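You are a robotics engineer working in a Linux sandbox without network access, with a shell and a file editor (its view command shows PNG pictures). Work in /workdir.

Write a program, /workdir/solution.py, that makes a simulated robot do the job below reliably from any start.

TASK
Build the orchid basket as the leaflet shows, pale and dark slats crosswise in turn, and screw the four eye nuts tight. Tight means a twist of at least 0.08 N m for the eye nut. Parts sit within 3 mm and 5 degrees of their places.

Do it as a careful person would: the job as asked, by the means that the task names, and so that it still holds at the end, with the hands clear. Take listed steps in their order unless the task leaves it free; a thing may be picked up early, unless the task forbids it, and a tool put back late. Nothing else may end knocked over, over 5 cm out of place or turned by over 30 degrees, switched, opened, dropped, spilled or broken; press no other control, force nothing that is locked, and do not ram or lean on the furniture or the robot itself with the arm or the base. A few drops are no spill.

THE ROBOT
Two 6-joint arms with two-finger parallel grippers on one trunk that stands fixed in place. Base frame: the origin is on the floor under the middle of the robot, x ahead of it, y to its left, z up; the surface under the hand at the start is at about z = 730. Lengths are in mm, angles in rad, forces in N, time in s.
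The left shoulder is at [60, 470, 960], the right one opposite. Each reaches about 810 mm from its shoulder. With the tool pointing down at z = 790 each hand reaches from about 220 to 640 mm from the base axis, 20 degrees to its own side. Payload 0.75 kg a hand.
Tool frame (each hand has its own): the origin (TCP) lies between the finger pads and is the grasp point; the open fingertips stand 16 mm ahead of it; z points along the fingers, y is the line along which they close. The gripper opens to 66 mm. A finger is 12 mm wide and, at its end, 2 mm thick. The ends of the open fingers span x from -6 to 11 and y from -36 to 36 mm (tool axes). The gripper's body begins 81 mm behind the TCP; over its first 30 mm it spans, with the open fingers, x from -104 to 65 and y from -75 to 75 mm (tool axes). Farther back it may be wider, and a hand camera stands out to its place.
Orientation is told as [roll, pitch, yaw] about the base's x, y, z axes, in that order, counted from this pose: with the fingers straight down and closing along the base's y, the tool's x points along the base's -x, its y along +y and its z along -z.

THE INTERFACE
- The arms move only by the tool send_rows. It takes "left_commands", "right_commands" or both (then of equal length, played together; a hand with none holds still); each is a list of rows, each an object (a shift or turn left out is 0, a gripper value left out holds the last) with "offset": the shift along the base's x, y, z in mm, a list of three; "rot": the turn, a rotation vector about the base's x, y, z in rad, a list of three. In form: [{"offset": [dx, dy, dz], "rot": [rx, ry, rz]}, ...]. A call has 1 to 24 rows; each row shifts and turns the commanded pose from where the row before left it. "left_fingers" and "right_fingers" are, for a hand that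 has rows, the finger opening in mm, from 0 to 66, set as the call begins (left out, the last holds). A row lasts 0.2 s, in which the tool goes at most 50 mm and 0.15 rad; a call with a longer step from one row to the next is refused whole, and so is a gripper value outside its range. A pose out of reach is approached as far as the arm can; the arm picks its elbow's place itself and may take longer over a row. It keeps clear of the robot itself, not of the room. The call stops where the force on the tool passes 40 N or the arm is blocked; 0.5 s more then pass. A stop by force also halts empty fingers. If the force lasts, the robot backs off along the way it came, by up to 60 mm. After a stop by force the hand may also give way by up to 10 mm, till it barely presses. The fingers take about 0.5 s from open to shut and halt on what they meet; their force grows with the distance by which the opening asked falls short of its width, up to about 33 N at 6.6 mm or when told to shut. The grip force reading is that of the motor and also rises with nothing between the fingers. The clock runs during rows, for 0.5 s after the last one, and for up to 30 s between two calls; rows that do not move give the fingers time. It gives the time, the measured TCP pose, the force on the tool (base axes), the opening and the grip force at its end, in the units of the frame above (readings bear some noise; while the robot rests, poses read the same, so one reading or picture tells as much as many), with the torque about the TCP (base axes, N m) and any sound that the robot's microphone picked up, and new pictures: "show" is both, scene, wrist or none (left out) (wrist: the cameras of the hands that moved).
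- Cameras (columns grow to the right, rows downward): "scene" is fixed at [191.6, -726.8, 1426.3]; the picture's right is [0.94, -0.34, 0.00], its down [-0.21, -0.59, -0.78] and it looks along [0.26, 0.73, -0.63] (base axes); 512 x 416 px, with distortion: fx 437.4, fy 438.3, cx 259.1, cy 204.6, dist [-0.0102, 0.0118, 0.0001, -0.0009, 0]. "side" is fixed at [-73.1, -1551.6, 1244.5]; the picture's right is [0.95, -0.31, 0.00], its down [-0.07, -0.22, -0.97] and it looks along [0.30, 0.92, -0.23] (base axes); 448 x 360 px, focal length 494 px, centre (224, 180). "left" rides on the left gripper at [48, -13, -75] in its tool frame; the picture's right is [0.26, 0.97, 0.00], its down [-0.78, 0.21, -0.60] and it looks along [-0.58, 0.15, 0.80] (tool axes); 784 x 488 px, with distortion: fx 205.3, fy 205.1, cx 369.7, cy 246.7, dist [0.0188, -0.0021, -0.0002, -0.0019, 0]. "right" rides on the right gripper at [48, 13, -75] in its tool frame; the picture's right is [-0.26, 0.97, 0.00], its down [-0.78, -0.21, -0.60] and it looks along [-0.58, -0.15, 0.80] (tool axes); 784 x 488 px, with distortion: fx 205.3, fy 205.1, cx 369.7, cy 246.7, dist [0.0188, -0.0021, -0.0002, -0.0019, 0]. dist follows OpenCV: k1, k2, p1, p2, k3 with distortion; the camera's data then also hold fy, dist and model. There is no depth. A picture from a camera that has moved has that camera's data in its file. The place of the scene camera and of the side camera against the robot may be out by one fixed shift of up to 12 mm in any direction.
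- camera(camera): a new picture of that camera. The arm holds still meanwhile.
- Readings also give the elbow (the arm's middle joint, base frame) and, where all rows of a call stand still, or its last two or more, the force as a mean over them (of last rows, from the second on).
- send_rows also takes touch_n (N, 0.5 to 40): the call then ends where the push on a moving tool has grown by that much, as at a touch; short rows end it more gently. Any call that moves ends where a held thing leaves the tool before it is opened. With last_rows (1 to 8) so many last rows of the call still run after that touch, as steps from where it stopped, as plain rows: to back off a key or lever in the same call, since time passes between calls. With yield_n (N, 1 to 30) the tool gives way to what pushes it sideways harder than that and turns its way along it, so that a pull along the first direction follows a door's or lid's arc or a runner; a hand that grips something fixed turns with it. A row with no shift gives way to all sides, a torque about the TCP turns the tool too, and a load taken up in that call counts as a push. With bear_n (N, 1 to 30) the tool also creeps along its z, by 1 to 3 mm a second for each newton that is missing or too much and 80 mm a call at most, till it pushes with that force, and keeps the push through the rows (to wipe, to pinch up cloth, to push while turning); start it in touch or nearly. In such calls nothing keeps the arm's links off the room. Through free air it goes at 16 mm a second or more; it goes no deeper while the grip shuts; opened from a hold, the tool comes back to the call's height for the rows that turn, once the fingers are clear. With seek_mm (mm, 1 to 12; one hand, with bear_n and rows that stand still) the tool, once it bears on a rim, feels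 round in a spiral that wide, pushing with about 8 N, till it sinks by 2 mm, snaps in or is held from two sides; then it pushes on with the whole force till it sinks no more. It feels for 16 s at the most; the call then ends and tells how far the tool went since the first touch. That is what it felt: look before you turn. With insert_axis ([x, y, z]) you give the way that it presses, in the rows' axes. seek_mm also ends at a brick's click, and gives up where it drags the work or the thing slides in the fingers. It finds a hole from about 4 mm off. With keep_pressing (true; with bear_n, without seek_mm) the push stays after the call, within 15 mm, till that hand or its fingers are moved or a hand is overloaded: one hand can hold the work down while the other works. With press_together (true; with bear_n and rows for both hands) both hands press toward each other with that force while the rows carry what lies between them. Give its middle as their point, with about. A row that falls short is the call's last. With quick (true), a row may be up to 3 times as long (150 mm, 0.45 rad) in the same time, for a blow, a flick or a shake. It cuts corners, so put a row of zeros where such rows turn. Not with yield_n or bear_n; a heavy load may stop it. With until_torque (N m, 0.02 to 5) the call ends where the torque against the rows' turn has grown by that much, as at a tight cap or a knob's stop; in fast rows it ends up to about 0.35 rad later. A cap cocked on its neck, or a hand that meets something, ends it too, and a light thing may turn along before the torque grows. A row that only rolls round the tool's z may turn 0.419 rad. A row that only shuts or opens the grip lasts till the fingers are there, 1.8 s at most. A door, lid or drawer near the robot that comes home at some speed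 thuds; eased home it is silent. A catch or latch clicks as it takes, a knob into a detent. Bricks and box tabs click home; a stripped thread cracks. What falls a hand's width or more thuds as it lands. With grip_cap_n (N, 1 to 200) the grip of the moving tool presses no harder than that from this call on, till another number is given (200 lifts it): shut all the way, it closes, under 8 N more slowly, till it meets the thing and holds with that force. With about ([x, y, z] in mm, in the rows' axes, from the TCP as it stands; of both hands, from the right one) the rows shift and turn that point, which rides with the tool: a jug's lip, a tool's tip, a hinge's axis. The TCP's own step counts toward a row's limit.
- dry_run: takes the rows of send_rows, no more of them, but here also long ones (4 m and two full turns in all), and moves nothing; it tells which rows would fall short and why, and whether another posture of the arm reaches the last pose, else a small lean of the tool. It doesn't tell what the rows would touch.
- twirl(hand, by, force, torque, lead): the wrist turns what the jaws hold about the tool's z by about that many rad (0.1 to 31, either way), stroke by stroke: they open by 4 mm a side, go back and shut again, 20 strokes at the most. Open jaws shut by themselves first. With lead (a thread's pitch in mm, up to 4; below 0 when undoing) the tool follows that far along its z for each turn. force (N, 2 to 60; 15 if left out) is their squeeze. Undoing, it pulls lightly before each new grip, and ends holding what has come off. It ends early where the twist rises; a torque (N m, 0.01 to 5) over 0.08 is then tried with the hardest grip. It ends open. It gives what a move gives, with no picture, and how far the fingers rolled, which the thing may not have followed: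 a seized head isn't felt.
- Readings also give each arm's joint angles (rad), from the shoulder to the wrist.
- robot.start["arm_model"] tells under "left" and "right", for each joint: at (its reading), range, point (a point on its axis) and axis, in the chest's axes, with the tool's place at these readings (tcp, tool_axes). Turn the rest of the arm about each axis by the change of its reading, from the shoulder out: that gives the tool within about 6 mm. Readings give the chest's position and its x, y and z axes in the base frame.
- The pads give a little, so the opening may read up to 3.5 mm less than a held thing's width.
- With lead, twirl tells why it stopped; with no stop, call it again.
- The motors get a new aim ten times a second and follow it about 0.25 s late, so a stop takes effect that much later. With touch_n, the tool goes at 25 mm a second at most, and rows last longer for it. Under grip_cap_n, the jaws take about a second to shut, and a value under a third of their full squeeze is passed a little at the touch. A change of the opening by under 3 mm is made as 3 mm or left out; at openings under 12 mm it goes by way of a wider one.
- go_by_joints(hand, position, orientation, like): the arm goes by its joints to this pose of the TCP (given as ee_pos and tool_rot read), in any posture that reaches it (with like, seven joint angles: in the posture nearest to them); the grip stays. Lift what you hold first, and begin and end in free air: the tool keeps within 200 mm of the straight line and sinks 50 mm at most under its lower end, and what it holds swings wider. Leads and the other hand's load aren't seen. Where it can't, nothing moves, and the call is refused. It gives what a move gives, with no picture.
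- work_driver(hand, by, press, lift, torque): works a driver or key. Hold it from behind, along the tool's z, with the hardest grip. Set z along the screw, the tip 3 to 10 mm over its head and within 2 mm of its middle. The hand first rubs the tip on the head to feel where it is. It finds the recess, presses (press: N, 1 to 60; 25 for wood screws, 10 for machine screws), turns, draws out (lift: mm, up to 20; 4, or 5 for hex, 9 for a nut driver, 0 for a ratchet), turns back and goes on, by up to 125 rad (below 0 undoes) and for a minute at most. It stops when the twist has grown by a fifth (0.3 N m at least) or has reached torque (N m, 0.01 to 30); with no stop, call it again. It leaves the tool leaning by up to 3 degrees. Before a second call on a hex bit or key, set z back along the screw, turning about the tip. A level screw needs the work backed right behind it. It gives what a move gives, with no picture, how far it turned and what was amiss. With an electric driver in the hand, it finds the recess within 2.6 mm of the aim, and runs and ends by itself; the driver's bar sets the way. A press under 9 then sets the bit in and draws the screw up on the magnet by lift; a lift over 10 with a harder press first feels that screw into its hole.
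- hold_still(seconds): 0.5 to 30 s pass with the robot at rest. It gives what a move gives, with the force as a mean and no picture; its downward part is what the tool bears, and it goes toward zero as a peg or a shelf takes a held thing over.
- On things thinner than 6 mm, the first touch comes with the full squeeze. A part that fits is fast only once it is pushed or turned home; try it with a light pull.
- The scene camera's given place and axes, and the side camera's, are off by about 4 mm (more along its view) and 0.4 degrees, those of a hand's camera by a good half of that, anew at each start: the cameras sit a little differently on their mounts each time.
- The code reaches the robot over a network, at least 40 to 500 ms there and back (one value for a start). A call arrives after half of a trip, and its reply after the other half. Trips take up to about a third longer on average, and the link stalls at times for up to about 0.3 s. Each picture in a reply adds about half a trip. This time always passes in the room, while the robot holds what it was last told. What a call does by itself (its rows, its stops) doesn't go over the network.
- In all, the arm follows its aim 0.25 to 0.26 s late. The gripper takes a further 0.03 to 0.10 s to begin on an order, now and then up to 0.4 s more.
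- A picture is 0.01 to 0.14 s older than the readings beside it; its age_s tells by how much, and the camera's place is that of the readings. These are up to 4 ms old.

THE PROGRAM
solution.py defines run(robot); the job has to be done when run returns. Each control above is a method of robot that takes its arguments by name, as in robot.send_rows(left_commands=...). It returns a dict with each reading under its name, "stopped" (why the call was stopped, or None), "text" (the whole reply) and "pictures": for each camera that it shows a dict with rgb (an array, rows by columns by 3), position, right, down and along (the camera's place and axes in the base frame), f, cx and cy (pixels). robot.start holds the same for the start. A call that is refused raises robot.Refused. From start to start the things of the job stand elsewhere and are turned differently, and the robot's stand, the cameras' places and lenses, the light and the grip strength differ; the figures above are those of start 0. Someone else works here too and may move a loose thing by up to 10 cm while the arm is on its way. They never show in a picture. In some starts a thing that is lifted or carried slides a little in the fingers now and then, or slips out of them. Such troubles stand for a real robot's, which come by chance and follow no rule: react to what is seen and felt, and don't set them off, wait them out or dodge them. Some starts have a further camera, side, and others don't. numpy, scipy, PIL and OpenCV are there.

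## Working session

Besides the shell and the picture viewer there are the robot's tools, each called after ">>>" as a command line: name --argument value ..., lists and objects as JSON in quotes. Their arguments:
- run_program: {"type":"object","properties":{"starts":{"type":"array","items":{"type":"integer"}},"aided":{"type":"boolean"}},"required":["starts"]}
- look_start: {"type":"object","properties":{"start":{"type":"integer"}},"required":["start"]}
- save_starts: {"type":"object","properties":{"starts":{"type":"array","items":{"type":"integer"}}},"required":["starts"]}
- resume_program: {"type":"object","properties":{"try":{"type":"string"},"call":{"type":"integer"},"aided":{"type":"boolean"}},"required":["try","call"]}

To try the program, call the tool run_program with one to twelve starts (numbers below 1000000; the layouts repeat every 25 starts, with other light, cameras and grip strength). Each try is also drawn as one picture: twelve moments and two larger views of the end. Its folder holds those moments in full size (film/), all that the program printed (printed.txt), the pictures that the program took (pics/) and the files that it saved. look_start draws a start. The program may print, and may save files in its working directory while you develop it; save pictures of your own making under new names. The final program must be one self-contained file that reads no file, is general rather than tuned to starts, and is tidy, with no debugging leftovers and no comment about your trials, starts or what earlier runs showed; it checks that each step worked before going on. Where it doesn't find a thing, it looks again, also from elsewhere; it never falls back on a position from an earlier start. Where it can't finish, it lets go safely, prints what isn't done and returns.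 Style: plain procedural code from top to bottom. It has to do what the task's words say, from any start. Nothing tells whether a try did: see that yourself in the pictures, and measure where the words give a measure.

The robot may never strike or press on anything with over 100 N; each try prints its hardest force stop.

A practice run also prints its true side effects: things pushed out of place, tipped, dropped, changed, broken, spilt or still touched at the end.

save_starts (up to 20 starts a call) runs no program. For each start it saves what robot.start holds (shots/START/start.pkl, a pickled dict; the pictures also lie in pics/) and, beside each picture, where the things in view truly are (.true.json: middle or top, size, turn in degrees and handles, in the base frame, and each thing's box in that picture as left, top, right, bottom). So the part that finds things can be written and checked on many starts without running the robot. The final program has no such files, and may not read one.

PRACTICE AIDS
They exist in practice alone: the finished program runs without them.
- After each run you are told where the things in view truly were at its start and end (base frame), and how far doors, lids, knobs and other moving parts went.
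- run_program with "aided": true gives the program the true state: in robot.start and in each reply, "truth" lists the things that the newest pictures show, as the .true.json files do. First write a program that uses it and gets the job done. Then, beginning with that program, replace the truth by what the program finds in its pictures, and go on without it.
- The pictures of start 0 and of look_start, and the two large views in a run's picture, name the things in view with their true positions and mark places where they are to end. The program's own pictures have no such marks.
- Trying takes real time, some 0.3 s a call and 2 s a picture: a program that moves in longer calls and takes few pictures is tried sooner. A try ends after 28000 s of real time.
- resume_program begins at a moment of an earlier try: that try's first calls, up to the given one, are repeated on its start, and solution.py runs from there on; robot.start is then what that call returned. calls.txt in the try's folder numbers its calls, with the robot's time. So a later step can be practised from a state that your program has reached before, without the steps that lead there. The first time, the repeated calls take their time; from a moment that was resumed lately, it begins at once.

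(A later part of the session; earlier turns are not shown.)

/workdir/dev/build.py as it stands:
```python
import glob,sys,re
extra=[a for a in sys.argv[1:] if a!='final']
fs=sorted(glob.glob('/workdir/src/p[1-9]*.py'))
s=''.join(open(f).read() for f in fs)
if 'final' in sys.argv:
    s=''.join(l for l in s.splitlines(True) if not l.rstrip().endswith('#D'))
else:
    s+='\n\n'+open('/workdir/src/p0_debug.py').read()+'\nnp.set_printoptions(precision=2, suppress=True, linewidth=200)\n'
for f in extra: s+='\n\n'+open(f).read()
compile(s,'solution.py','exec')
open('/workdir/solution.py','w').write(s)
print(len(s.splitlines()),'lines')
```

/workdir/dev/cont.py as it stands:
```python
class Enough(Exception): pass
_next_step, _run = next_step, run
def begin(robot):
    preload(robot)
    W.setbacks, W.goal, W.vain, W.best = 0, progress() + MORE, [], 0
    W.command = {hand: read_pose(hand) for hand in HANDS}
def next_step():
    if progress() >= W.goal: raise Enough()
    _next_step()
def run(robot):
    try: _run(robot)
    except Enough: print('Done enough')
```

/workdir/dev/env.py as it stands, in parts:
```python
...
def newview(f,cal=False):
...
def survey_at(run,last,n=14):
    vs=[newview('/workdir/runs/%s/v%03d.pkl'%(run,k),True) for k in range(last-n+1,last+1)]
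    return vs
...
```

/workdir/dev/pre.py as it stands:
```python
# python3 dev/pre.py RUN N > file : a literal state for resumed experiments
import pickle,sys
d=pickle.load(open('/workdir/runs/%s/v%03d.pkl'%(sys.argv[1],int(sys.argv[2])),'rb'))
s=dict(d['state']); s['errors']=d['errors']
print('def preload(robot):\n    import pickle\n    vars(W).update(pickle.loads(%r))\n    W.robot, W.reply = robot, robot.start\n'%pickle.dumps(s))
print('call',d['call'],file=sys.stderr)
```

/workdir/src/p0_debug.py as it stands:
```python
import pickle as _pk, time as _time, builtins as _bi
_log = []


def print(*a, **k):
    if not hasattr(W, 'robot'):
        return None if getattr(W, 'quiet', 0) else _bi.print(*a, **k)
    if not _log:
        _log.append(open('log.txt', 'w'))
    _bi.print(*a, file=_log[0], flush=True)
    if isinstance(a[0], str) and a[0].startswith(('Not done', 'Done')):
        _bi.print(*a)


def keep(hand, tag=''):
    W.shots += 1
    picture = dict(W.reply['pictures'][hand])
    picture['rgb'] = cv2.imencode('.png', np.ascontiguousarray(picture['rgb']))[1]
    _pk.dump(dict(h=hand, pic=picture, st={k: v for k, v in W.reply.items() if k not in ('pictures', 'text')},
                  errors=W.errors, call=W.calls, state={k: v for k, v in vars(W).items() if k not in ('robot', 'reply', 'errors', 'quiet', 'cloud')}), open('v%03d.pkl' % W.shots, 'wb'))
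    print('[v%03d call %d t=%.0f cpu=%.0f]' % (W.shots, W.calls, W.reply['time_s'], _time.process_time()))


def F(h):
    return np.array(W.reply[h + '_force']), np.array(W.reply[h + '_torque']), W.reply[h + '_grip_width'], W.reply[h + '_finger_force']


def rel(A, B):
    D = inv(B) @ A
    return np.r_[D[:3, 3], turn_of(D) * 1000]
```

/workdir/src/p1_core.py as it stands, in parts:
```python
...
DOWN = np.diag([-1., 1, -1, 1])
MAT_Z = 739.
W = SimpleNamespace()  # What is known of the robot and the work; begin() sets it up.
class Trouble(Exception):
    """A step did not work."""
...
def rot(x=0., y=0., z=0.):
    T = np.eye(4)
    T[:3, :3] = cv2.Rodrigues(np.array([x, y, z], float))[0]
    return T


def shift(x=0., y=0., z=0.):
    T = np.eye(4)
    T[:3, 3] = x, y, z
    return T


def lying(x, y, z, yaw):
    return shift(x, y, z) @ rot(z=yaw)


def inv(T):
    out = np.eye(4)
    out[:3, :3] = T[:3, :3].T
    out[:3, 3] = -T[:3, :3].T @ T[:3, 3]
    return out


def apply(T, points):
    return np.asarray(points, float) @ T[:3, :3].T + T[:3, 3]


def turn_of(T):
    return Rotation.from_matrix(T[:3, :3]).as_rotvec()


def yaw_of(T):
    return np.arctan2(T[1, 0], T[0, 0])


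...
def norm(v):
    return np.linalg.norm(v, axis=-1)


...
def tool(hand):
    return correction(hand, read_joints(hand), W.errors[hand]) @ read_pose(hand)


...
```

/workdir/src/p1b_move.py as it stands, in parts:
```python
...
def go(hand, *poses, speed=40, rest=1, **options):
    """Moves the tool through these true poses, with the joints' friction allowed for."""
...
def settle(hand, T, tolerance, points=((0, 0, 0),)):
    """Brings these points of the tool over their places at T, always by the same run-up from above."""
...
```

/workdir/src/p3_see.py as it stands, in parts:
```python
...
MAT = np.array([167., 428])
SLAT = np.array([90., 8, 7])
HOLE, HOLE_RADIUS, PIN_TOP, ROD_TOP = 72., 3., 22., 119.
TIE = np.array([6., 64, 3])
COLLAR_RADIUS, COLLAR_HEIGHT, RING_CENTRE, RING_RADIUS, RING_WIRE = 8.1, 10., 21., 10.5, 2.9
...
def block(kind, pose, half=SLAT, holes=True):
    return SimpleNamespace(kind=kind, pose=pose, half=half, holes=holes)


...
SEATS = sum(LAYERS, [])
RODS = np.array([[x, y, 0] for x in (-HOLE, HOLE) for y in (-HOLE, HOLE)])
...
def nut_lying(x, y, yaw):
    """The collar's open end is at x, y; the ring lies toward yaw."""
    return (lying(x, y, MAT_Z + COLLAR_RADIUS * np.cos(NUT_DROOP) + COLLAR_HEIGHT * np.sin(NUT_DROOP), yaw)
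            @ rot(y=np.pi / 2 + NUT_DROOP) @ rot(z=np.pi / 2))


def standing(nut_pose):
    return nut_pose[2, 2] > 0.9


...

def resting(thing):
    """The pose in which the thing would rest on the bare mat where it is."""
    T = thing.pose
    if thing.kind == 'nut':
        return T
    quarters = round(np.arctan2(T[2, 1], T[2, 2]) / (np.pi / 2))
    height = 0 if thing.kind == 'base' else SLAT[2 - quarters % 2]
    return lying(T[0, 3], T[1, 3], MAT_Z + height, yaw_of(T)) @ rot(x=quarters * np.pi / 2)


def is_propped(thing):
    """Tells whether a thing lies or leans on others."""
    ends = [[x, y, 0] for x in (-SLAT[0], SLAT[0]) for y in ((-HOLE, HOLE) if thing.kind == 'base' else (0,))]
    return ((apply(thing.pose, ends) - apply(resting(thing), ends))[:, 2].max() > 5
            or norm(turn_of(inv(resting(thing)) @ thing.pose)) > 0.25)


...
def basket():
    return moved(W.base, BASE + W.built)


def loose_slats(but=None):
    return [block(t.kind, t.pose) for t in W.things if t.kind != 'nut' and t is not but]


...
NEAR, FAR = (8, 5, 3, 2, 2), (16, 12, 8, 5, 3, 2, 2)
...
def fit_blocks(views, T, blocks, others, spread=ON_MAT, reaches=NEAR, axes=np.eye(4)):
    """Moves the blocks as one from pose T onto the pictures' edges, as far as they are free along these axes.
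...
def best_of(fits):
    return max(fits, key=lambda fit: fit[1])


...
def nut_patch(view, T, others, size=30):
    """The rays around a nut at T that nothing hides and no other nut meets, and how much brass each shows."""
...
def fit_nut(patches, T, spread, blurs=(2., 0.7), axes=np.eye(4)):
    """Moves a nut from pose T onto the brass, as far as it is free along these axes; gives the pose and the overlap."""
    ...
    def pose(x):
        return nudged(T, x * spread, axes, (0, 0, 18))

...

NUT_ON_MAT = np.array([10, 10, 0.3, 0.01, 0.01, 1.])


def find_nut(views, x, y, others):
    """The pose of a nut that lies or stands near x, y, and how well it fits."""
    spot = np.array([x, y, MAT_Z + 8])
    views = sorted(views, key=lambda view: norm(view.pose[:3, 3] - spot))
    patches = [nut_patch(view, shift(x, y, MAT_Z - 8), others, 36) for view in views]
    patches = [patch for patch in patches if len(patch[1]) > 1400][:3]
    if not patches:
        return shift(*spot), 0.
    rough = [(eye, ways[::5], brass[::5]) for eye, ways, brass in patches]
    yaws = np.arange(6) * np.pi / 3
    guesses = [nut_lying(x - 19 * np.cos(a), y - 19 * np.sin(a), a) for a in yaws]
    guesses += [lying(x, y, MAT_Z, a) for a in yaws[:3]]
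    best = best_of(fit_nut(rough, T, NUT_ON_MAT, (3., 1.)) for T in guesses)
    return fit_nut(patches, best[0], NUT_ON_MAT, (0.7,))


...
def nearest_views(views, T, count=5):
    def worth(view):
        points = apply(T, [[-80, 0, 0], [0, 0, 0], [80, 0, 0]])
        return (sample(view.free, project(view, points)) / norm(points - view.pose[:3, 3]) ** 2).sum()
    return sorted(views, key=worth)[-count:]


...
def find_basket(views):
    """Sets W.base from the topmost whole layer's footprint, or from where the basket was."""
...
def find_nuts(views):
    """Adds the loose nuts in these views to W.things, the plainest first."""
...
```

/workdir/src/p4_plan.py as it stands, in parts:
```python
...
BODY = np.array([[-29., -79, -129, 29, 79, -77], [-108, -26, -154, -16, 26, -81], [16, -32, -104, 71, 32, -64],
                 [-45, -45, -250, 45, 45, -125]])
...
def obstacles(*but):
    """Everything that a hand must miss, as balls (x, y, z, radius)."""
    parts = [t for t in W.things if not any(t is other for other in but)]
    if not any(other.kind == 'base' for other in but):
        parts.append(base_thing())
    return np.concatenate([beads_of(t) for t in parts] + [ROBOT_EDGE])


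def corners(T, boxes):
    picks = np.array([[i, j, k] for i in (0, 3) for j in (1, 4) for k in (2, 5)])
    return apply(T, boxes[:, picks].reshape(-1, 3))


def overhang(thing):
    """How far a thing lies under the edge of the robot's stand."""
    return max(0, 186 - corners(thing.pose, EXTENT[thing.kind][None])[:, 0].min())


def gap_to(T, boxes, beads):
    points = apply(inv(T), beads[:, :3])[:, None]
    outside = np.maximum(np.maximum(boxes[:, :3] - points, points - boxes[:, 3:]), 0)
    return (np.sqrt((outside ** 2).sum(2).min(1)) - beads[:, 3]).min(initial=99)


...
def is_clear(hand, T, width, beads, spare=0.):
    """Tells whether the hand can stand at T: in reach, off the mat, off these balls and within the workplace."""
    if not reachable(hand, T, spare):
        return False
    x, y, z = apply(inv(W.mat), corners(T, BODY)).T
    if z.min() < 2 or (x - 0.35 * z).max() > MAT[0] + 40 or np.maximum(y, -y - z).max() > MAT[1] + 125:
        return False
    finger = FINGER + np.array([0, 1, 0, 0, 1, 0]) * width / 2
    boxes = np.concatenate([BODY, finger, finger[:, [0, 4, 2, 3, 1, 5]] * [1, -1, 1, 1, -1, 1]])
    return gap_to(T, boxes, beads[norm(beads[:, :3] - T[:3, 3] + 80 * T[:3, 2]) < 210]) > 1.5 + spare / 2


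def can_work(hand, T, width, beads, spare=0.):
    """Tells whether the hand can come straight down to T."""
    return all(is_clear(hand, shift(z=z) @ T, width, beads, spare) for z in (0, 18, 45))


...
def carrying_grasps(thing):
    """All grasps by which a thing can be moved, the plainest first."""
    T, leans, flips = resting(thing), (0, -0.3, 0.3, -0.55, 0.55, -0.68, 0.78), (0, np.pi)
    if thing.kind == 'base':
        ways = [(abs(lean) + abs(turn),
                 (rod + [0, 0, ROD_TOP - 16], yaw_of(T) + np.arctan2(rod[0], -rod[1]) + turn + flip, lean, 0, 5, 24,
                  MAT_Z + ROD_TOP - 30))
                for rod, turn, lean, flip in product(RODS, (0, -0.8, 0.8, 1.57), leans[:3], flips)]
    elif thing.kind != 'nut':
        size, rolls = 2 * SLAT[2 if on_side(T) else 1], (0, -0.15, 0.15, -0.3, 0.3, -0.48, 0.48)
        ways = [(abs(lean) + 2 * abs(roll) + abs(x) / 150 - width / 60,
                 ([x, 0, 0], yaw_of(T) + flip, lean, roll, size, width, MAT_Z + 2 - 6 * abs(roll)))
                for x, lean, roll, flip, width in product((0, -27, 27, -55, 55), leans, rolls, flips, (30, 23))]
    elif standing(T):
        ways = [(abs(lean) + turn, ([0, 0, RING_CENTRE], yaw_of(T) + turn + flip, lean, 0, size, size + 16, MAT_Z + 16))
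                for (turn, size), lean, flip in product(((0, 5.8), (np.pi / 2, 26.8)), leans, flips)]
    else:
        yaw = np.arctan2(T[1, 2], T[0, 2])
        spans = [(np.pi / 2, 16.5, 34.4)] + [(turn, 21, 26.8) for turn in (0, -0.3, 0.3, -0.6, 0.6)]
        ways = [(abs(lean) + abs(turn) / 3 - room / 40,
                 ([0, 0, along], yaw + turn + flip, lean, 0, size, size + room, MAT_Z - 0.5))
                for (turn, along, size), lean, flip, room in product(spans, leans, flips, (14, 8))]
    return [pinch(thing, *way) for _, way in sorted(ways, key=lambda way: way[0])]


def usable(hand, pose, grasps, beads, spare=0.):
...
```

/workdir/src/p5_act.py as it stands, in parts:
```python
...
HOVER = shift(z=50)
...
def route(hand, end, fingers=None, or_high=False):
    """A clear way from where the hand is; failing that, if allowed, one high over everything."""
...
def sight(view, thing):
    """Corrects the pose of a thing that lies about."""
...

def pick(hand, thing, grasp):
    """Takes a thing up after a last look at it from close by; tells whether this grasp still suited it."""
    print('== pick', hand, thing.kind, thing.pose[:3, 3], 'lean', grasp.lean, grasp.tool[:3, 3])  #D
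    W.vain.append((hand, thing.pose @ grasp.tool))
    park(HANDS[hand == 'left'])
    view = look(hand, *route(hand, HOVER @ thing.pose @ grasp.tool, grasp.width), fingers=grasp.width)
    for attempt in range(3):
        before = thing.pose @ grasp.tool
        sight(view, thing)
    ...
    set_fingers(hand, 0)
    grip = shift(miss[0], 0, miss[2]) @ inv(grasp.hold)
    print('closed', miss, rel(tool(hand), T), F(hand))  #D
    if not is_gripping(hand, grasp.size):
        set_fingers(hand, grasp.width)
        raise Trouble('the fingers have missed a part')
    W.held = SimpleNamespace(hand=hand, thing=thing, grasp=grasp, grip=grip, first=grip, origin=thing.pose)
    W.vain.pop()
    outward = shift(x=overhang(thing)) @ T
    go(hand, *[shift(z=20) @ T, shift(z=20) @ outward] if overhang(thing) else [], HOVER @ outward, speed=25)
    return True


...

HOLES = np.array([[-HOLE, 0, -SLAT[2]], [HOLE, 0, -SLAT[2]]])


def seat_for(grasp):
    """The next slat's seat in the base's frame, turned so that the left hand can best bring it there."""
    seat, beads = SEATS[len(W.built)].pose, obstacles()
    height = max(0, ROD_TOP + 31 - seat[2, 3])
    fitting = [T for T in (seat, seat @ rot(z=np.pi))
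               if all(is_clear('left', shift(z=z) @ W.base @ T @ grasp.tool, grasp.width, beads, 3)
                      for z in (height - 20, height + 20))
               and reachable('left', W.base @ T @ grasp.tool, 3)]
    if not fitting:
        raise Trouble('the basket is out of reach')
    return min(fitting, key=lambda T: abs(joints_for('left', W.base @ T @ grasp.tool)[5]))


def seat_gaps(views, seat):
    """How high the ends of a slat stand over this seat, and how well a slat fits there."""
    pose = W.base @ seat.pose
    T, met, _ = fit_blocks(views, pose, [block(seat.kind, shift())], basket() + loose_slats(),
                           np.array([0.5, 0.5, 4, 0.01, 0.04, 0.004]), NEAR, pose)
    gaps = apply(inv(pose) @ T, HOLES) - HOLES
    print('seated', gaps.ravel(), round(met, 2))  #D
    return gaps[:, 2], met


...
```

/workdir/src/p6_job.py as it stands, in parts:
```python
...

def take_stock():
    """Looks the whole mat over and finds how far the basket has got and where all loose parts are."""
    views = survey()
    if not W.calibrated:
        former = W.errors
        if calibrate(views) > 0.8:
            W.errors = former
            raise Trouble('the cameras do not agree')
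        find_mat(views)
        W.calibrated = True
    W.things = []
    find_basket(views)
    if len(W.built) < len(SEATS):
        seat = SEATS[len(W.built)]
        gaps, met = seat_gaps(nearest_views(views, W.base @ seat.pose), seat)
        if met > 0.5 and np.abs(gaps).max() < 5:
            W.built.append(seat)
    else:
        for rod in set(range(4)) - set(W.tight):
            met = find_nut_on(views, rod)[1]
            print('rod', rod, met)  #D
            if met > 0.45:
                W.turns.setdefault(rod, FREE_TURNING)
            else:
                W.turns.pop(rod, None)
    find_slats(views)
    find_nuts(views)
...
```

```bash
cd /workdir; cp -r src dev/old/src_036; python3 - <<'E'
import re
def sub(f,a,b,n=1):
    s=open(f).read(); assert s.count(a)==n,(f,a,s.count(a)); open(f,'w').write(s.replace(a,b))
f='src/p3_see.py'
sub(f,'''    if thing.kind == 'nut':
        return T
    quarters''','''    if thing.kind == 'nut':
        rest = lying(*T[:2, 3], MAT_Z, yaw_of(T)) if standing(T) else nut_lying(*T[:2, 3], np.arctan2(T[1, 2], T[0, 2]))
        return turned_like(rest, T)
    quarters''')
sub(f,'''def resting(thing):''','''def turned_like(T, other):
    """T, or T turned half round its own z, whichever is more like the other pose."""
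    return min((T, T @ rot(z=np.pi)), key=lambda T: norm(turn_of(inv(other) @ T)))


def at_edge(nut_pose):
    """Tells whether a nut may reach over the mat's edge, and so lie lower than on it."""
    return (np.abs(apply(inv(W.mat) @ nut_pose, [[0, 0, 5], [0, 0, 31]]))[:, :2] > MAT - 2).any()


def resting(thing):''')
sub(f,'''    """Tells whether a thing lies or leans on others."""
''','''    """Tells whether a thing lies or leans on anything but the mat."""
    if thing.kind == 'nut':
        return at_edge(thing.pose)
''')
sub(f,'''NUT_ON_MAT = np.array([10, 10, 0.3, 0.01, 0.01, 1.])
''','''NUT_ON_MAT = np.array([10, 10, 0.3, 0.01, 0.01, 1.])
NUT_ANYHOW = np.array([10, 10, 5, 0.1, 0.1, 1.])
''')
sub(f,'''    best = best_of(fit_nut(rough, T, NUT_ON_MAT, (3., 1.)) for T in guesses)
    return fit_nut(patches, best[0], NUT_ON_MAT, (0.7,))
''','''    T = best_of(fit_nut(rough, T, NUT_ON_MAT, (3., 1.)) for T in guesses)[0]
    if at_edge(T) and len(patches) > 1:
        return fit_nut(patches, T, NUT_ANYHOW)
    return fit_nut(patches, T, NUT_ON_MAT, (0.7,))
''')
f='src/p5_act.py'
sub(f,'''    if thing.kind == 'nut':
        T, met = find_nut([view], *apply(start, [0, 0, 18])[:2], others)
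        T = min((T, T @ rot(z=np.pi)), key=lambda T: norm(turn_of(inv(start) @ T)))
''','''    if thing.kind == 'nut' and is_propped(thing):
        T, met = fit_nut([nut_patch(view, start, others)], start, NUT_ON_MAT, (3., 0.7))
    elif thing.kind == 'nut':
        T, met = find_nut([view], *apply(start, [0, 0, 18])[:2], others)
        T = turned_like(T, start)
''')
f='src/p4_plan.py'
sub(f,'''                for (turn, along, size), lean, flip, room in product(spans, leans, flips, (14, 8))]
''','''                for (turn, along, size), lean, flip, room in product(spans, leans, flips, (14, 8))]
        ways += [(abs(lean) - 2, ([0, 0, 4], yaw + flip, lean, 0, 2 * COLLAR_RADIUS, 28, MAT_Z + 1.5))
                 for lean, flip in product(leans[:3], flips) if is_propped(thing)]
''')
sub(f,'''    boxes = np.concatenate([BODY, finger, finger[:, [0, 4, 2, 3, 1, 5]] * [1, -1, 1, 1, -1, 1]])
    return gap_to(T, boxes, beads''','''    boxes = np.concatenate([BODY, finger, finger[:, [0, 4, 2, 3, 1, 5]] * [1, -1, 1, 1, -1, 1]])
    if (np.abs(corners(inv(W.mat) @ T, boxes) + [0, 0, 24.5]) < [*MAT, 20]).all(1).any():
        return False
    return gap_to(T, boxes, beads''')
E
cat > /tmp/ne.py <<'E'
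exec(open('/workdir/dev/env.py').read())
import re
W.quiet=1
L=open('/workdir/runs/036_start91/log.txt').read().split('\n')
ends=[int(re.match(r'\[v(\d+)',[k for k in L[:i] if k.startswith('[v')][-1])[1]) for i,l in enumerate(L) if l.startswith('basket')]
print(ends)
for last in ends[-12:]:
    vs=survey_at('036_start91',last)
    W.things=[]; find_nuts(vs)
    for t in W.things:
        v=newview('/workdir/runs/036_start91/v%03d.pkl'%(last+1),True) if last!=ends[-1] or 1 else None
        W.things=[t]; a=t.pose.copy(); 
        try: sight(v,t)
        except Trouble as e: _bi.print(e)
        _bi.print(last,'collar',apply(a,[0,0,4]),'ring',apply(a,[0,0,21]),'tilt',a[2,[0,2]],is_propped(t),'close collar',apply(t.pose,[0,0,4]))
E
python3 /tmp/ne.py
```

```text
a part is not where it was
190 collar [379.18 409.64 748.42] ring [390.47 421.72 744.47] tilt [-0.01 -0.23] False close collar [379.18 409.64 748.42]
a part is not where it was
190 collar [302.38 -94.74 746.94] ring [286.51 -97.8  741.66] tilt [ 0.06 -0.31] True close collar [302.38 -94.74 746.94]
a part is not where it was
190 collar [326.93 -34.74 748.06] ring [312.74 -43.24 744.11] tilt [ 0.01 -0.23] False close collar [326.93 -34.74 748.06]
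a part is not where it was
190 collar [355.81 363.02 748.35] ring [358.49 379.33 744.34] tilt [ 0.   -0.24] False close collar [355.81 363.02 748.35]
378 collar [ 292.57 -108.18  747.47] ring [ 280.37 -117.16  739.75] tilt [ 0.25 -0.45] True close collar [ 293.08 -105.82  747.44]
394 collar [ 288.03 -102.7   746.75] ring [ 274.07 -108.03  738.65] tilt [ 0.16 -0.48] True close collar [ 288.53 -102.89  746.85]
411 collar [ 278.39 -109.6   744.31] ring [ 263.48 -114.16  737.55] tilt [-0.06 -0.4 ] True close collar [ 279.27 -106.57  744.38]
427 collar [ 279.19 -109.44  745.78] ring [ 264.35 -113.95  738.81] tilt [-0.07 -0.41] True close collar [ 278.75 -109.22  745.78]
443 collar [ 268.2  -112.73  738.87] ring [ 252.39 -117.13  734.42] tilt [ 0.05 -0.26] True close collar [ 268.32 -109.26  738.89]
460 collar [ 268.09 -112.2   739.01] ring [ 252.36 -116.68  734.38] tilt [ 0.07 -0.27] True close collar [ 267.08 -111.61  739.04]
477 collar [ 267.82 -112.79  738.85] ring [ 252.05 -117.08  734.16] tilt [ 0.07 -0.28] True close collar [ 267.16 -111.83  738.92]
495 collar [ 267.54 -112.6   738.48] ring [ 251.9  -117.2   733.68] tilt [ 0.08 -0.28] True close collar [ 267.29 -111.16  738.56]
513 collar [ 267.71 -114.56  738.48] ring [ 251.87 -118.23  733.5 ] tilt [ 0.07 -0.29] True close collar [ 267.42 -113.93  738.57]
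531 collar [ 268.35 -115.93  739.47] ring [ 252.27 -118.5   734.6 ] tilt [ 0.03 -0.29] True close collar [ 267.62 -114.38  739.48]
549 collar [ 267.46 -120.79  740.38] ring [ 251.39 -120.7   734.85] tilt [ 0.   -0.33] True close collar [ 266.63 -119.31  740.34]
```

```bash
cd /workdir; python3 - <<'E'
import re
def sub(f,a,b,n=1):
    s=open(f).read(); assert s.count(a)==n,(f,a,s.count(a)); open(f,'w').write(s.replace(a,b))
f='src/p4_plan.py'
sub(f,'''    if (np.abs(corners(inv(W.mat) @ T, boxes) + [0, 0, 24.5]) < [*MAT, 20]).all(1).any():
        return False
''','''    points = corners(inv(W.mat) @ T, boxes)
    if points[(np.abs(points[:, :2]) < MAT).all(1), 2].min(initial=0) < -4.5:
        return False
''')
f='src/p5_act.py'
sub(f,'''def seat_gaps(views, seat):
    """How high the ends of a slat stand over this seat, and how well a slat fits there."""
    pose = W.base @ seat.pose
    T, met, _ = fit_blocks(views, pose, [block(seat.kind, shift())], basket() + loose_slats(),
                           np.array([0.5, 0.5, 4, 0.01, 0.04, 0.004]), NEAR, pose)
    gaps = apply(inv(pose) @ T, HOLES) - HOLES
    print('seated', gaps.ravel(), round(met, 2))  #D
    return gaps[:, 2], met
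''','''def seat_gaps(views, seat, height=0):
    """How high the ends of a slat stand over this seat, and how well one fits there, sought from this height."""
    pose = W.base @ seat.pose
    T, met, _ = fit_blocks(views, shift(z=height) @ pose, [block(seat.kind, shift())], basket() + loose_slats(),
                           np.array([0.5, 0.5, 4, 0.01, 0.04, 0.004]), NEAR, pose)
    gaps = apply(inv(pose) @ T, HOLES) - HOLES
    print('seated', height, gaps.ravel(), round(met, 2))  #D
    return gaps[:, 2], met if np.abs(gaps[:, :2]).max() < 4.5 and gaps[:, 2].min() > -5 else 0


def press_home(seat, gaps):
    """Presses with the shut fingers near the higher end of a slat that has jammed on its rods, and follows it down."""
    print('== press', gaps)  #D
    beads, top = obstacles(), W.base @ seat.pose @ shift(0.6 * HOLES[gaps.argmax(), 0], 0, SLAT[2] + 16)
    poses = (top @ lying(0, 0, z, flip) @ DOWN for z in np.arange(0, gaps.max(), 2) for flip in (0, np.pi))
    T = next((T for T in poses if can_work('left', T, 0, beads, 3)), None)
    if T is not None:
        above = shift(z=top[2, 3] + gaps.max() + 12 - T[2, 3]) @ T
        go('left', *route('left', HOVER @ above, 24), fingers=0)
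        settle('left', above, 1.5)
        go('left', T, speed=5, rest=2)
        print('pressed', rel(tool('left'), T), F('left'))  #D
''')
f='src/p6_job.py'
sub(f,'''        seat = SEATS[len(W.built)]
        gaps, met = seat_gaps(nearest_views(views, W.base @ seat.pose), seat)
        if met > 0.5 and np.abs(gaps).max() < 5:
            W.built.append(seat)
    else:
''','''        check_seat(views, SEATS[len(W.built)])
    else:
''')
sub(f,'''def take_stock():''','''def check_seat(views, seat):
    """Counts a slat that lies in this seat as built, and presses one down that has stuck above it."""
    heights = np.arange(0, ROD_TOP - seat.pose[2, 3] + SLAT[2], 10) if len(W.built) >= 2 else [0]
    gaps, met = best_of(seat_gaps(nearest_views(views, W.base @ seat.pose), seat, height) for height in heights)
    if met > 0.5 and gaps.max() < 5:
        W.built.append(seat)
    elif met > 0.6 and len(W.built) >= 2:
        press_home(seat, gaps)
        raise Trouble('a slat has jammed on its rods')


def take_stock():''')
E
grep -h "^seated" runs/03[016]_*/log.txt | python3 -c "
import sys,re,numpy as np
A=[]
for l in sys.stdin:
    m=re.match(r'seated \[(.*)\] (\S+)',l); A.append(list(map(float,m[1].split()))+[float(m[2])])
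A=np.array(A); ok=(A[:,6]>0.4)&(A[:,[2,5]].max(1)<6)
B=A[ok]; print(len(A),len(B)); lat=np.abs(B[:,[0,1,3,4]]).max(1); print('lat',np.sort(lat)[-15:]); print('low',np.sort(B[:,[2,5]].min(1))[:15]); print('high',np.sort(B[:,[2,5]].max(1))[-15:]); print('met',np.sort(B[:,6])[:20]); print(np.sort(A[~ok,6])[-15:])"
cat > /tmp/sj.py <<'E'
exec(open('/workdir/dev/env.py').read())
import re
W.quiet=1
for run in sys.argv[1:]:
    L=open('/workdir/runs/%s/log.txt'%run).read().split('\n')
    for i,l in enumerate(L):
        if l.startswith('basket') and L[i+1].startswith('seated'):
            last=int(re.match(r'\[v(\d+)',[k for k in L[:i] if k.startswith('[v')][-1])[1])
            if last<20: continue
            vs=survey_at(run,last); W.things=[]
            try: find_basket(vs)
            except Trouble: continue
            if len(W.built)<2: continue
            seat=SEATS[len(W.built)]; t=time.time()
            R=[seat_gaps(nearest_views(vs,W.base@seat.pose),seat,h) for h in np.arange(0,ROD_TOP-seat.pose[2,3]+SLAT[2],10)]
            _bi.print(run,last,len(W.built),np.array([r[1] for r in R]),best_of(R)[0],'%.1fs'%(time.time()-t))
E
(python3 /tmp/sj.py 036_start94 036_start91 036_start89 036_start90 > /tmp/o1 & python3 /tmp/sj.py 036_start92 036_start93 036_start97 036_start98 $(cd runs; ls -d 031_*) > /tmp/o2; wait); cat /tmp/o1 /tmp/o2
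```

```text
665 556
lat [1.61 1.65 1.69 1.72 1.75 1.76 1.79 1.83 1.86 1.87 2.07 2.15 2.21 2.23
 2.43]
low [-29.09 -28.68 -26.04 -25.91 -22.56 -20.72 -11.   -10.93 -10.76  -3.33
  -2.83  -2.68  -2.68  -2.52  -2.44]
high [2.98 3.   3.04 3.1  3.11 3.12 3.18 3.22 3.25 3.27 3.5  4.   4.16 5.04
 5.11]
met [0.41 0.41 0.42 0.42 0.43 0.45 0.46 0.48 0.53 0.53 0.53 0.54 0.54 0.55
 0.55 0.55 0.56 0.56 0.56 0.56]
[0.27 0.29 0.29 0.31 0.32 0.33 0.33 0.34 0.37 0.38 0.38 0.39 0.4  0.75
 0.82]
036_start94 78 5 [0.75 0.75 0.75 0.75 0.75 0.21 0.2  0.15 0.14 0.15] [19.66  7.98] 0.9s
036_start94 95 5 [0.   0.29 0.29 0.18 0.17 0.17 0.2  0.24 0.21 0.2 ] [12.42  3.81] 0.9s
036_start94 117 5 [0.33 0.37 0.27 0.18 0.16 0.12 0.16 0.21 0.21 0.17] [7.15 7.6 ] 0.9s
036_start94 131 5 [0.   0.33 0.32 0.16 0.15 0.11 0.11 0.1  0.1  0.09] [13.76  9.01] 1.0s
036_start94 145 5 [0.   0.31 0.28 0.15 0.16 0.11 0.11 0.11 0.11 0.11] [12.04  9.35] 1.0s
036_start94 187 5 [0.34 0.41 0.19 0.18 0.16 0.13 0.14 0.19 0.2  0.15] [7.49 8.91] 1.0s
036_start94 201 5 [0.   0.4  0.27 0.2  0.17 0.15 0.17 0.2  0.19 0.15] [7.4  8.22] 1.0s
036_start94 215 5 [0.   0.32 0.23 0.15 0.13 0.15 0.13 0.1  0.11 0.1 ] [12.19  8.91] 1.0s
036_start94 229 5 [0.   0.32 0.23 0.14 0.14 0.12 0.13 0.12 0.14 0.09] [13.64  9.22] 1.3s
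036_start91 82 4 [0.2  0.21 0.18 0.14 0.18 0.17 0.16 0.15 0.09 0.11] [6.42 9.19] 0.9s
036_start91 156 12 [0.22 0.17 0.18 0.12] [-1.72  4.67] 0.4s
036_start91 174 12 [0.22 0.18 0.17 0.14] [-0.22  3.58] 0.4s
036_start91 190 12 [0.   0.23 0.19 0.24] [23.43 35.44] 0.3s
036_start89 118 8 [0.   0.14 0.12 0.15 0.2  0.05 0.28] [60.43 62.48] 0.5s
036_start90 98 8 [0.18 0.17 0.15 0.12 0.08 0.06 0.08] [8.91 1.97] 0.5s
036_start92 77 4 [0.24 0.29 0.24 0.22 0.21 0.18 0.19 0.16 0.24 0.21] [ 8.41 12.74] 0.9s
036_start93 156 14 [0.   0.1  0.11] [19.24 12.3 ] 0.2s
036_start97 134 12 [0.17 0.12 0.15 0.09] [-4.11  8.08] 0.3s
036_start98 158 14 [0.   0.02 0.06] [ 3.86 16.78] 0.4s
031_start77 64 2 [0.06 0.17 0.17 0.17 0.17 0.11 0.11 0.14 0.1  0.05 0.06] [26.04 25.44] 1.0s
031_start78 125 11 [0.   0.   0.15 0.14 0.14] [15.61  8.51] 0.6s
031_start80 63 2 [0.07 0.07 0.15 0.13 0.15 0.14 0.1  0.11 0.08 0.02 0.14] [28.25 29.17] 1.3s
031_start83 122 12 [0.   0.21 0.21 0.07] [5.61 9.62] 0.6s
031_start85 136 12 [0.17 0.18 0.18 0.1 ] [8.38 8.52] 0.4s
031_start87 94 8 [0.22 0.14 0.17 0.14 0.14 0.18 0.16] [-4.89  1.58] 0.6s
031_start87 169 15 [0.   0.12 0.05] [8.12 5.06] 0.3s
```

```bash
cd /workdir; python3 - <<'E'
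import re
def sub(f,a,b,n=1):
    s=open(f).read(); assert s.count(a)==n,(f,a,s.count(a)); open(f,'w').write(s.replace(a,b))
f='src/p5_act.py'
sub(f,'''    outward = shift(x=overhang(thing)) @ T
    go(hand, *[shift(z=20) @ T, shift(z=20) @ outward] if overhang(thing) else [], HOVER @ outward, speed=25)
    return True
''','''    lift_held(T)
    return True
''')
sub(f,'''def pick(hand, thing, grasp):''','''def is_on_rod(slat):
    holes = apply(inv(W.base) @ slat.pose, HOLES)
    return ((norm(holes[:, None, :2] - RODS[:, :2]).min(1) < 5) & (holes[:, 2] < ROD_TOP)).any()


def lift_held(T):
    """Lifts the thing just gripped at T: level and right off a rod through it, or out from under the robot's stand."""
    hand, thing = W.held.hand, W.held.thing
    if thing.kind in ('pale', 'dark') and is_on_rod(thing):
        print('on rod')  #D
        rest = resting(thing)
        go(hand, *[shift(z=z - rest[2, 3]) @ rest @ W.held.grasp.hold
                   for z in (thing.pose[2, 3] + 6, MAT_Z + ROD_TOP + 25)], speed=10)
    elif overhang(thing):
        outward = shift(x=overhang(thing)) @ T
        go(hand, shift(z=20) @ T, shift(z=20) @ outward, HOVER @ outward, speed=25)
    else:
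        go(hand, HOVER @ T, speed=25)


def pick(hand, thing, grasp):''')
sub(f,'''HOLES = np.array([[-HOLE, 0, -SLAT[2]], [HOLE, 0, -SLAT[2]]])


def seat_for''','''def seat_for''')
sub('src/p3_see.py','''TIE = np.array(''','''HOLES = np.array([[-HOLE, 0, -SLAT[2]], [HOLE, 0, -SLAT[2]]])
TIE = np.array(''')
sub('src/p6_job.py','+ SLAT[2], 10) if','+ SLAT[2], 15) if')
E
python3 dev/pre.py 036_start94 64 > /tmp/pre.py; echo "MORE = 2" >> /tmp/pre.py; python3 dev/build.py /tmp/pre.py dev/cont.py
```

```text
2051 linescall 239
```

>>> resume_program --try "036_start94" --call 239

```text
start 94: the program ran to its end; ended at 800 s after 112 calls; force stops 0; side effects: none; picture: runs/037_start94/film.png
truly, at the start (base frame, mm): basket base middle [490.0, 30.0, 798.0], turned -90.0 degrees; pale slat middle [454.0, 152.0, 746.0], turned -7.0 degrees; pale slat middle [520.0, -203.0, 746.0], turned 0.0 degrees; pale slat middle [520.0, 351.0, 746.0], turned 0.0 degrees; pale slat middle [357.0, 30.0, 746.0], turned -90.0 degrees; dark slat middle [520.0, -115.0, 746.0], turned 0.0 degrees; dark slat middle [520.0, 307.0, 746.0], turned 0.0 degrees; pale slat middle [520.0, -159.0, 746.0], turned 0.0 degrees; pale slat middle [520.0, 395.0, 746.0], turned 0.0 degrees; dark slat middle [313.0, 30.0, 746.0], turned -90.0 degrees; dark slat middle [520.0, 263.0, 746.0], turned 0.0 degrees; pale slat middle [520.0, -291.0, 746.0], turned 0.0 degrees; pale slat middle [520.0, 439.0, 746.0], turned 0.0 degrees; dark slat middle [520.0, 219.0, 746.0], turned 0.0 degrees; dark slat middle [520.0, -379.0, 746.0], turned 0.0 degrees; pale slat middle [520.0, -247.0, 746.0], turned 0.0 degrees
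truly, at the end (base frame, mm): basket base middle [365.0, 225.0, 798.0], turned -89.0 degrees; pale slat middle [366.0, 152.0, 760.0], turned 1.0 degrees; pale slat middle [520.0, -203.0, 746.0], turned 0.0 degrees; pale slat middle [366.0, 201.0, 760.0], turned 1.0 degrees; pale slat middle [365.0, 248.0, 760.0], turned 1.0 degrees; dark slat middle [520.0, -115.0, 746.0], turned 0.0 degrees; dark slat middle [568.0, 306.0, 746.0], turned 0.0 degrees; pale slat middle [520.0, -159.0, 746.0], turned 0.0 degrees; pale slat middle [365.0, 296.0, 760.0], turned 1.0 degrees; dark slat middle [293.0, 223.0, 774.0], turned -89.0 degrees; dark slat middle [568.0, 263.0, 746.0], turned 0.0 degrees; pale slat middle [520.0, -291.0, 746.0], turned 0.0 degrees; pale slat middle [364.0, 297.0, 788.0], turned 1.0 degrees; dark slat middle [437.0, 226.0, 774.0], turned -89.0 degrees; dark slat middle [520.0, -379.0, 746.0], turned 0.0 degrees; pale slat middle [520.0, -247.0, 746.0], turned 0.0 degrees
Done enough
```

```bash
cd /workdir; grep -v "^\[v\|^  go\|^pale\|^dark\|^nut" runs/037_start94/log.txt | cut -c1-200 | head -50
python3 dev/pre.py 036_start94 59 > /tmp/pre.py; cat >> /tmp/pre.py <<'E'
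MORE = 2
_seat_for, _once = seat_for, []
def seat_for(grasp):
    seat = _seat_for(grasp)
    if _once: return seat
    _once.append(1)
    hole = -HOLE
    turned = [seat @ shift(hole) @ rot(z=a) @ shift(-hole) for a in (ANGLE, -ANGLE)]
    return sorted(turned, key=lambda T: norm(T[:2, 3]))[INNER]
ANGLE, INNER = 0.12, 0
E
python3 dev/build.py /tmp/pre.py dev/cont.py
```

```text
basket [367.83 224.01 739.08] [-0. -0.  1.] 0.7388535031847133
seated 0.0 [-0.63 -0.01 19.13 -1.15  1.43  6.98] 0.77
seated 15.0 [-0.65 -0.01 19.11 -1.17  1.42  7.05] 0.77
seated 30.0 [-0.64 -0.03 19.21 -1.16  1.42  7.05] 0.77
seated 45.0 [ 0.64  0.13 18.59  0.58 -0.67 22.74] 0.44
seated 60.0 [-0.04 -1.52 52.17 -0.18 -2.45 58.4 ] 0.18
seated 75.0 [-0.09 -0.93 71.7  -0.53 -0.48 82.97] 0.15
seated 90.0 [-0.11 -1.94 92.39 -0.21 -2.01 97.88] 0.13
== press [19.13  6.98]
  settle [1.51 0.1  1.16] [ 2.67 -0.07 -4.66 -2.17  2.27  8.01]
  settle [-0.01 -0.71  0.15] [ -2.8   -0.95   1.03   3.49  -2.91 -10.75]
pressed [ 0.81  0.08 -1.21  4.7  -0.25  2.5 ] (array([ 2.1, -0.4,  4.3]), array([0.16, 0.26, 0.  ]), 0.0, 25.9)
TROUBLE a slat has jammed on its rods 271 
basket [367.97 224.06 739.25] [-0.  0.  1.] 0.7254997562164798
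seated 0.0 [-0.46 -0.26 -0.66 -0.46 -0.12 -0.31] 0.74
seated 15.0 [-0.46 -0.25 -0.62 -0.46 -0.13 -0.26] 0.74
seated 30.0 [ 0.35 -1.98 19.12  0.03 -2.61 28.73] 0.26
seated 45.0 [-0.11 -0.9  43.84 -0.12 -0.98 45.06] 0.15
seated 60.0 [ 0.14 -1.63 50.64 -0.12 -1.84 59.25] 0.17
seated 75.0 [ 0.05 -2.24 71.22 -0.5  -2.37 83.79] 0.15
seated 90.0 [ 0.17 -1.75 92.23  0.06 -2.47 97.65] 0.1
== pick left pale [522.7  437.94 746.  ] lean 0.0 [-27.   0.  11.]
  fits [1. 1.]
sight pale [523.02 438.44 746.03] [ 0.31  0.5   0.03  0.22 -0.27 -0.43] 1.2
  settle [0.79 0.09 1.19] [-1.   -1.97 -1.54  3.95  0.89 -3.31]
  fits [1. 1.]
sight pale [522.73 438.82 745.97] [-0.29  0.39 -0.06  0.44 -0.39 -0.43] 1.2
closed [0.83 0.36 1.28] [-0.85 -0.84 -0.89 -1.18 -2.59  2.99] (array([ 3.3, -0.4,  7.7]), array([ 0.14,  0.41, -0.02]), 14.7, 33.2)
STOP 304 stopped in row 5 (left hand): the held thing left the tool; the commanded pose is now the measured one
TROUBLE a move was stopped 304 
basket [367.9  223.88 738.99] [-0.  0.  1.] 0.8598540145985402
seated 0.0 [  0.74  -0.21 -28.56   0.74  -0.4  -27.94] 0.96
seated 15.0 [ 0.73  0.01 12.66  0.68 -0.12  8.65] 0.09
seated 30.0 [ 0.22  2.27 39.74  0.11  2.97 33.99] 0.16
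seated 45.0 [ 0.41  1.04 47.21  0.16  1.71 38.7 ] 0.12
seated 60.0 [-0.66  0.36 59.45 -0.7  -0.29 56.32] 0.1
seated 75.0 [ 0.09  0.46 74.19  0.03  0.21 69.89] 0.08
== pick left pale [514.17 438.36 746.  ] lean 0.0 [-27.   0.  11.]
  fits [1. 1.]
sight pale [514.07 438.89 745.87] [-0.11  0.53 -0.13  0.31 -0.23 -2.14] 1.2
  settle [1.06 0.47 0.97] [ 1.47 -2.13 -0.28 -0.65 -2.64  3.05]
  settle [ 0.55 -0.35  0.56] [-0.42 -1.31 -0.04 -0.89 -1.69  1.34]
  fits [1. 1.]
sight pale [513.91 439.26 745.51] [-0.16  0.37 -0.36  0.32 -0.1  -0.45] 1.2
closed [-1.16  0.65 -0.34] [ 0.67 -0.69  1.3  -3.56  1.15 -0.12] (array([ 6.7,  0.4, 10.2]), array([-0.05,  0.47,  0.07]), 14.7, 32.6)
== slat 6
  fits [0.91 0.97]
held pale [-0.34  0.62 -1.37  0.98 47.51 -2.68] 0.91 (array([ 8.7, -3.6, -1.6]), array([0.04, 0.2 , 0.05]), 14.7, 32.9)
sight base [367.97 224.02 738.29] [-0.14  0.07 -0.71  1.72 -0.78 -0.54] 0.79
  settle [ 0.06  0.38 -1.82  0.05  0.67 -2.68] [ 2.26  7.33 -1.36 -1.94  0.2   1.43]
2060 linescall 217
```

>>> resume_program --try "036_start94" --call 217

```text
start 94: the program ran to its end; ended at 953 s after 178 calls; force stops 0; side effects: none; picture: runs/038_start94/film.png
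truly, at the start (base frame, mm): basket base middle [490.0, 30.0, 798.0], turned -90.0 degrees; pale slat middle [454.0, 152.0, 746.0], turned -7.0 degrees; pale slat middle [520.0, -203.0, 746.0], turned 0.0 degrees; pale slat middle [520.0, 351.0, 746.0], turned 0.0 degrees; pale slat middle [357.0, 30.0, 746.0], turned -90.0 degrees; dark slat middle [520.0, -115.0, 746.0], turned 0.0 degrees; dark slat middle [520.0, 307.0, 746.0], turned 0.0 degrees; pale slat middle [520.0, -159.0, 746.0], turned 0.0 degrees; pale slat middle [520.0, 395.0, 746.0], turned 0.0 degrees; dark slat middle [313.0, 30.0, 746.0], turned -90.0 degrees; dark slat middle [520.0, 263.0, 746.0], turned 0.0 degrees; pale slat middle [520.0, -291.0, 746.0], turned 0.0 degrees; pale slat middle [520.0, 439.0, 746.0], turned 0.0 degrees; dark slat middle [520.0, 219.0, 746.0], turned 0.0 degrees; dark slat middle [520.0, -379.0, 746.0], turned 0.0 degrees; pale slat middle [520.0, -247.0, 746.0], turned 0.0 degrees
truly, at the end (base frame, mm): basket base middle [363.0, 227.0, 798.0], turned -88.0 degrees; pale slat middle [365.0, 155.0, 760.0], turned 3.0 degrees; pale slat middle [520.0, -203.0, 746.0], turned 0.0 degrees; pale slat middle [363.0, 202.0, 760.0], turned 3.0 degrees; pale slat middle [361.0, 250.0, 760.0], turned 2.0 degrees; dark slat middle [520.0, -115.0, 746.0], turned 0.0 degrees; dark slat middle [568.0, 306.0, 746.0], turned 0.0 degrees; pale slat middle [520.0, -159.0, 746.0], turned 0.0 degrees; pale slat middle [360.0, 298.0, 760.0], turned 2.0 degrees; dark slat middle [291.0, 224.0, 774.0], turned -88.0 degrees; dark slat middle [568.0, 263.0, 746.0], turned 0.0 degrees; pale slat middle [520.0, -291.0, 746.0], turned 0.0 degrees; pale slat middle [520.0, 439.0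, 746.0], turned 0.0 degrees; dark slat middle [435.0, 230.0, 774.0], turned 92.0 degrees; dark slat middle [520.0, -379.0, 746.0], turned 0.0 degrees; pale slat middle [520.0, -247.0, 746.0], turned 0.0 degrees
Done enough
```

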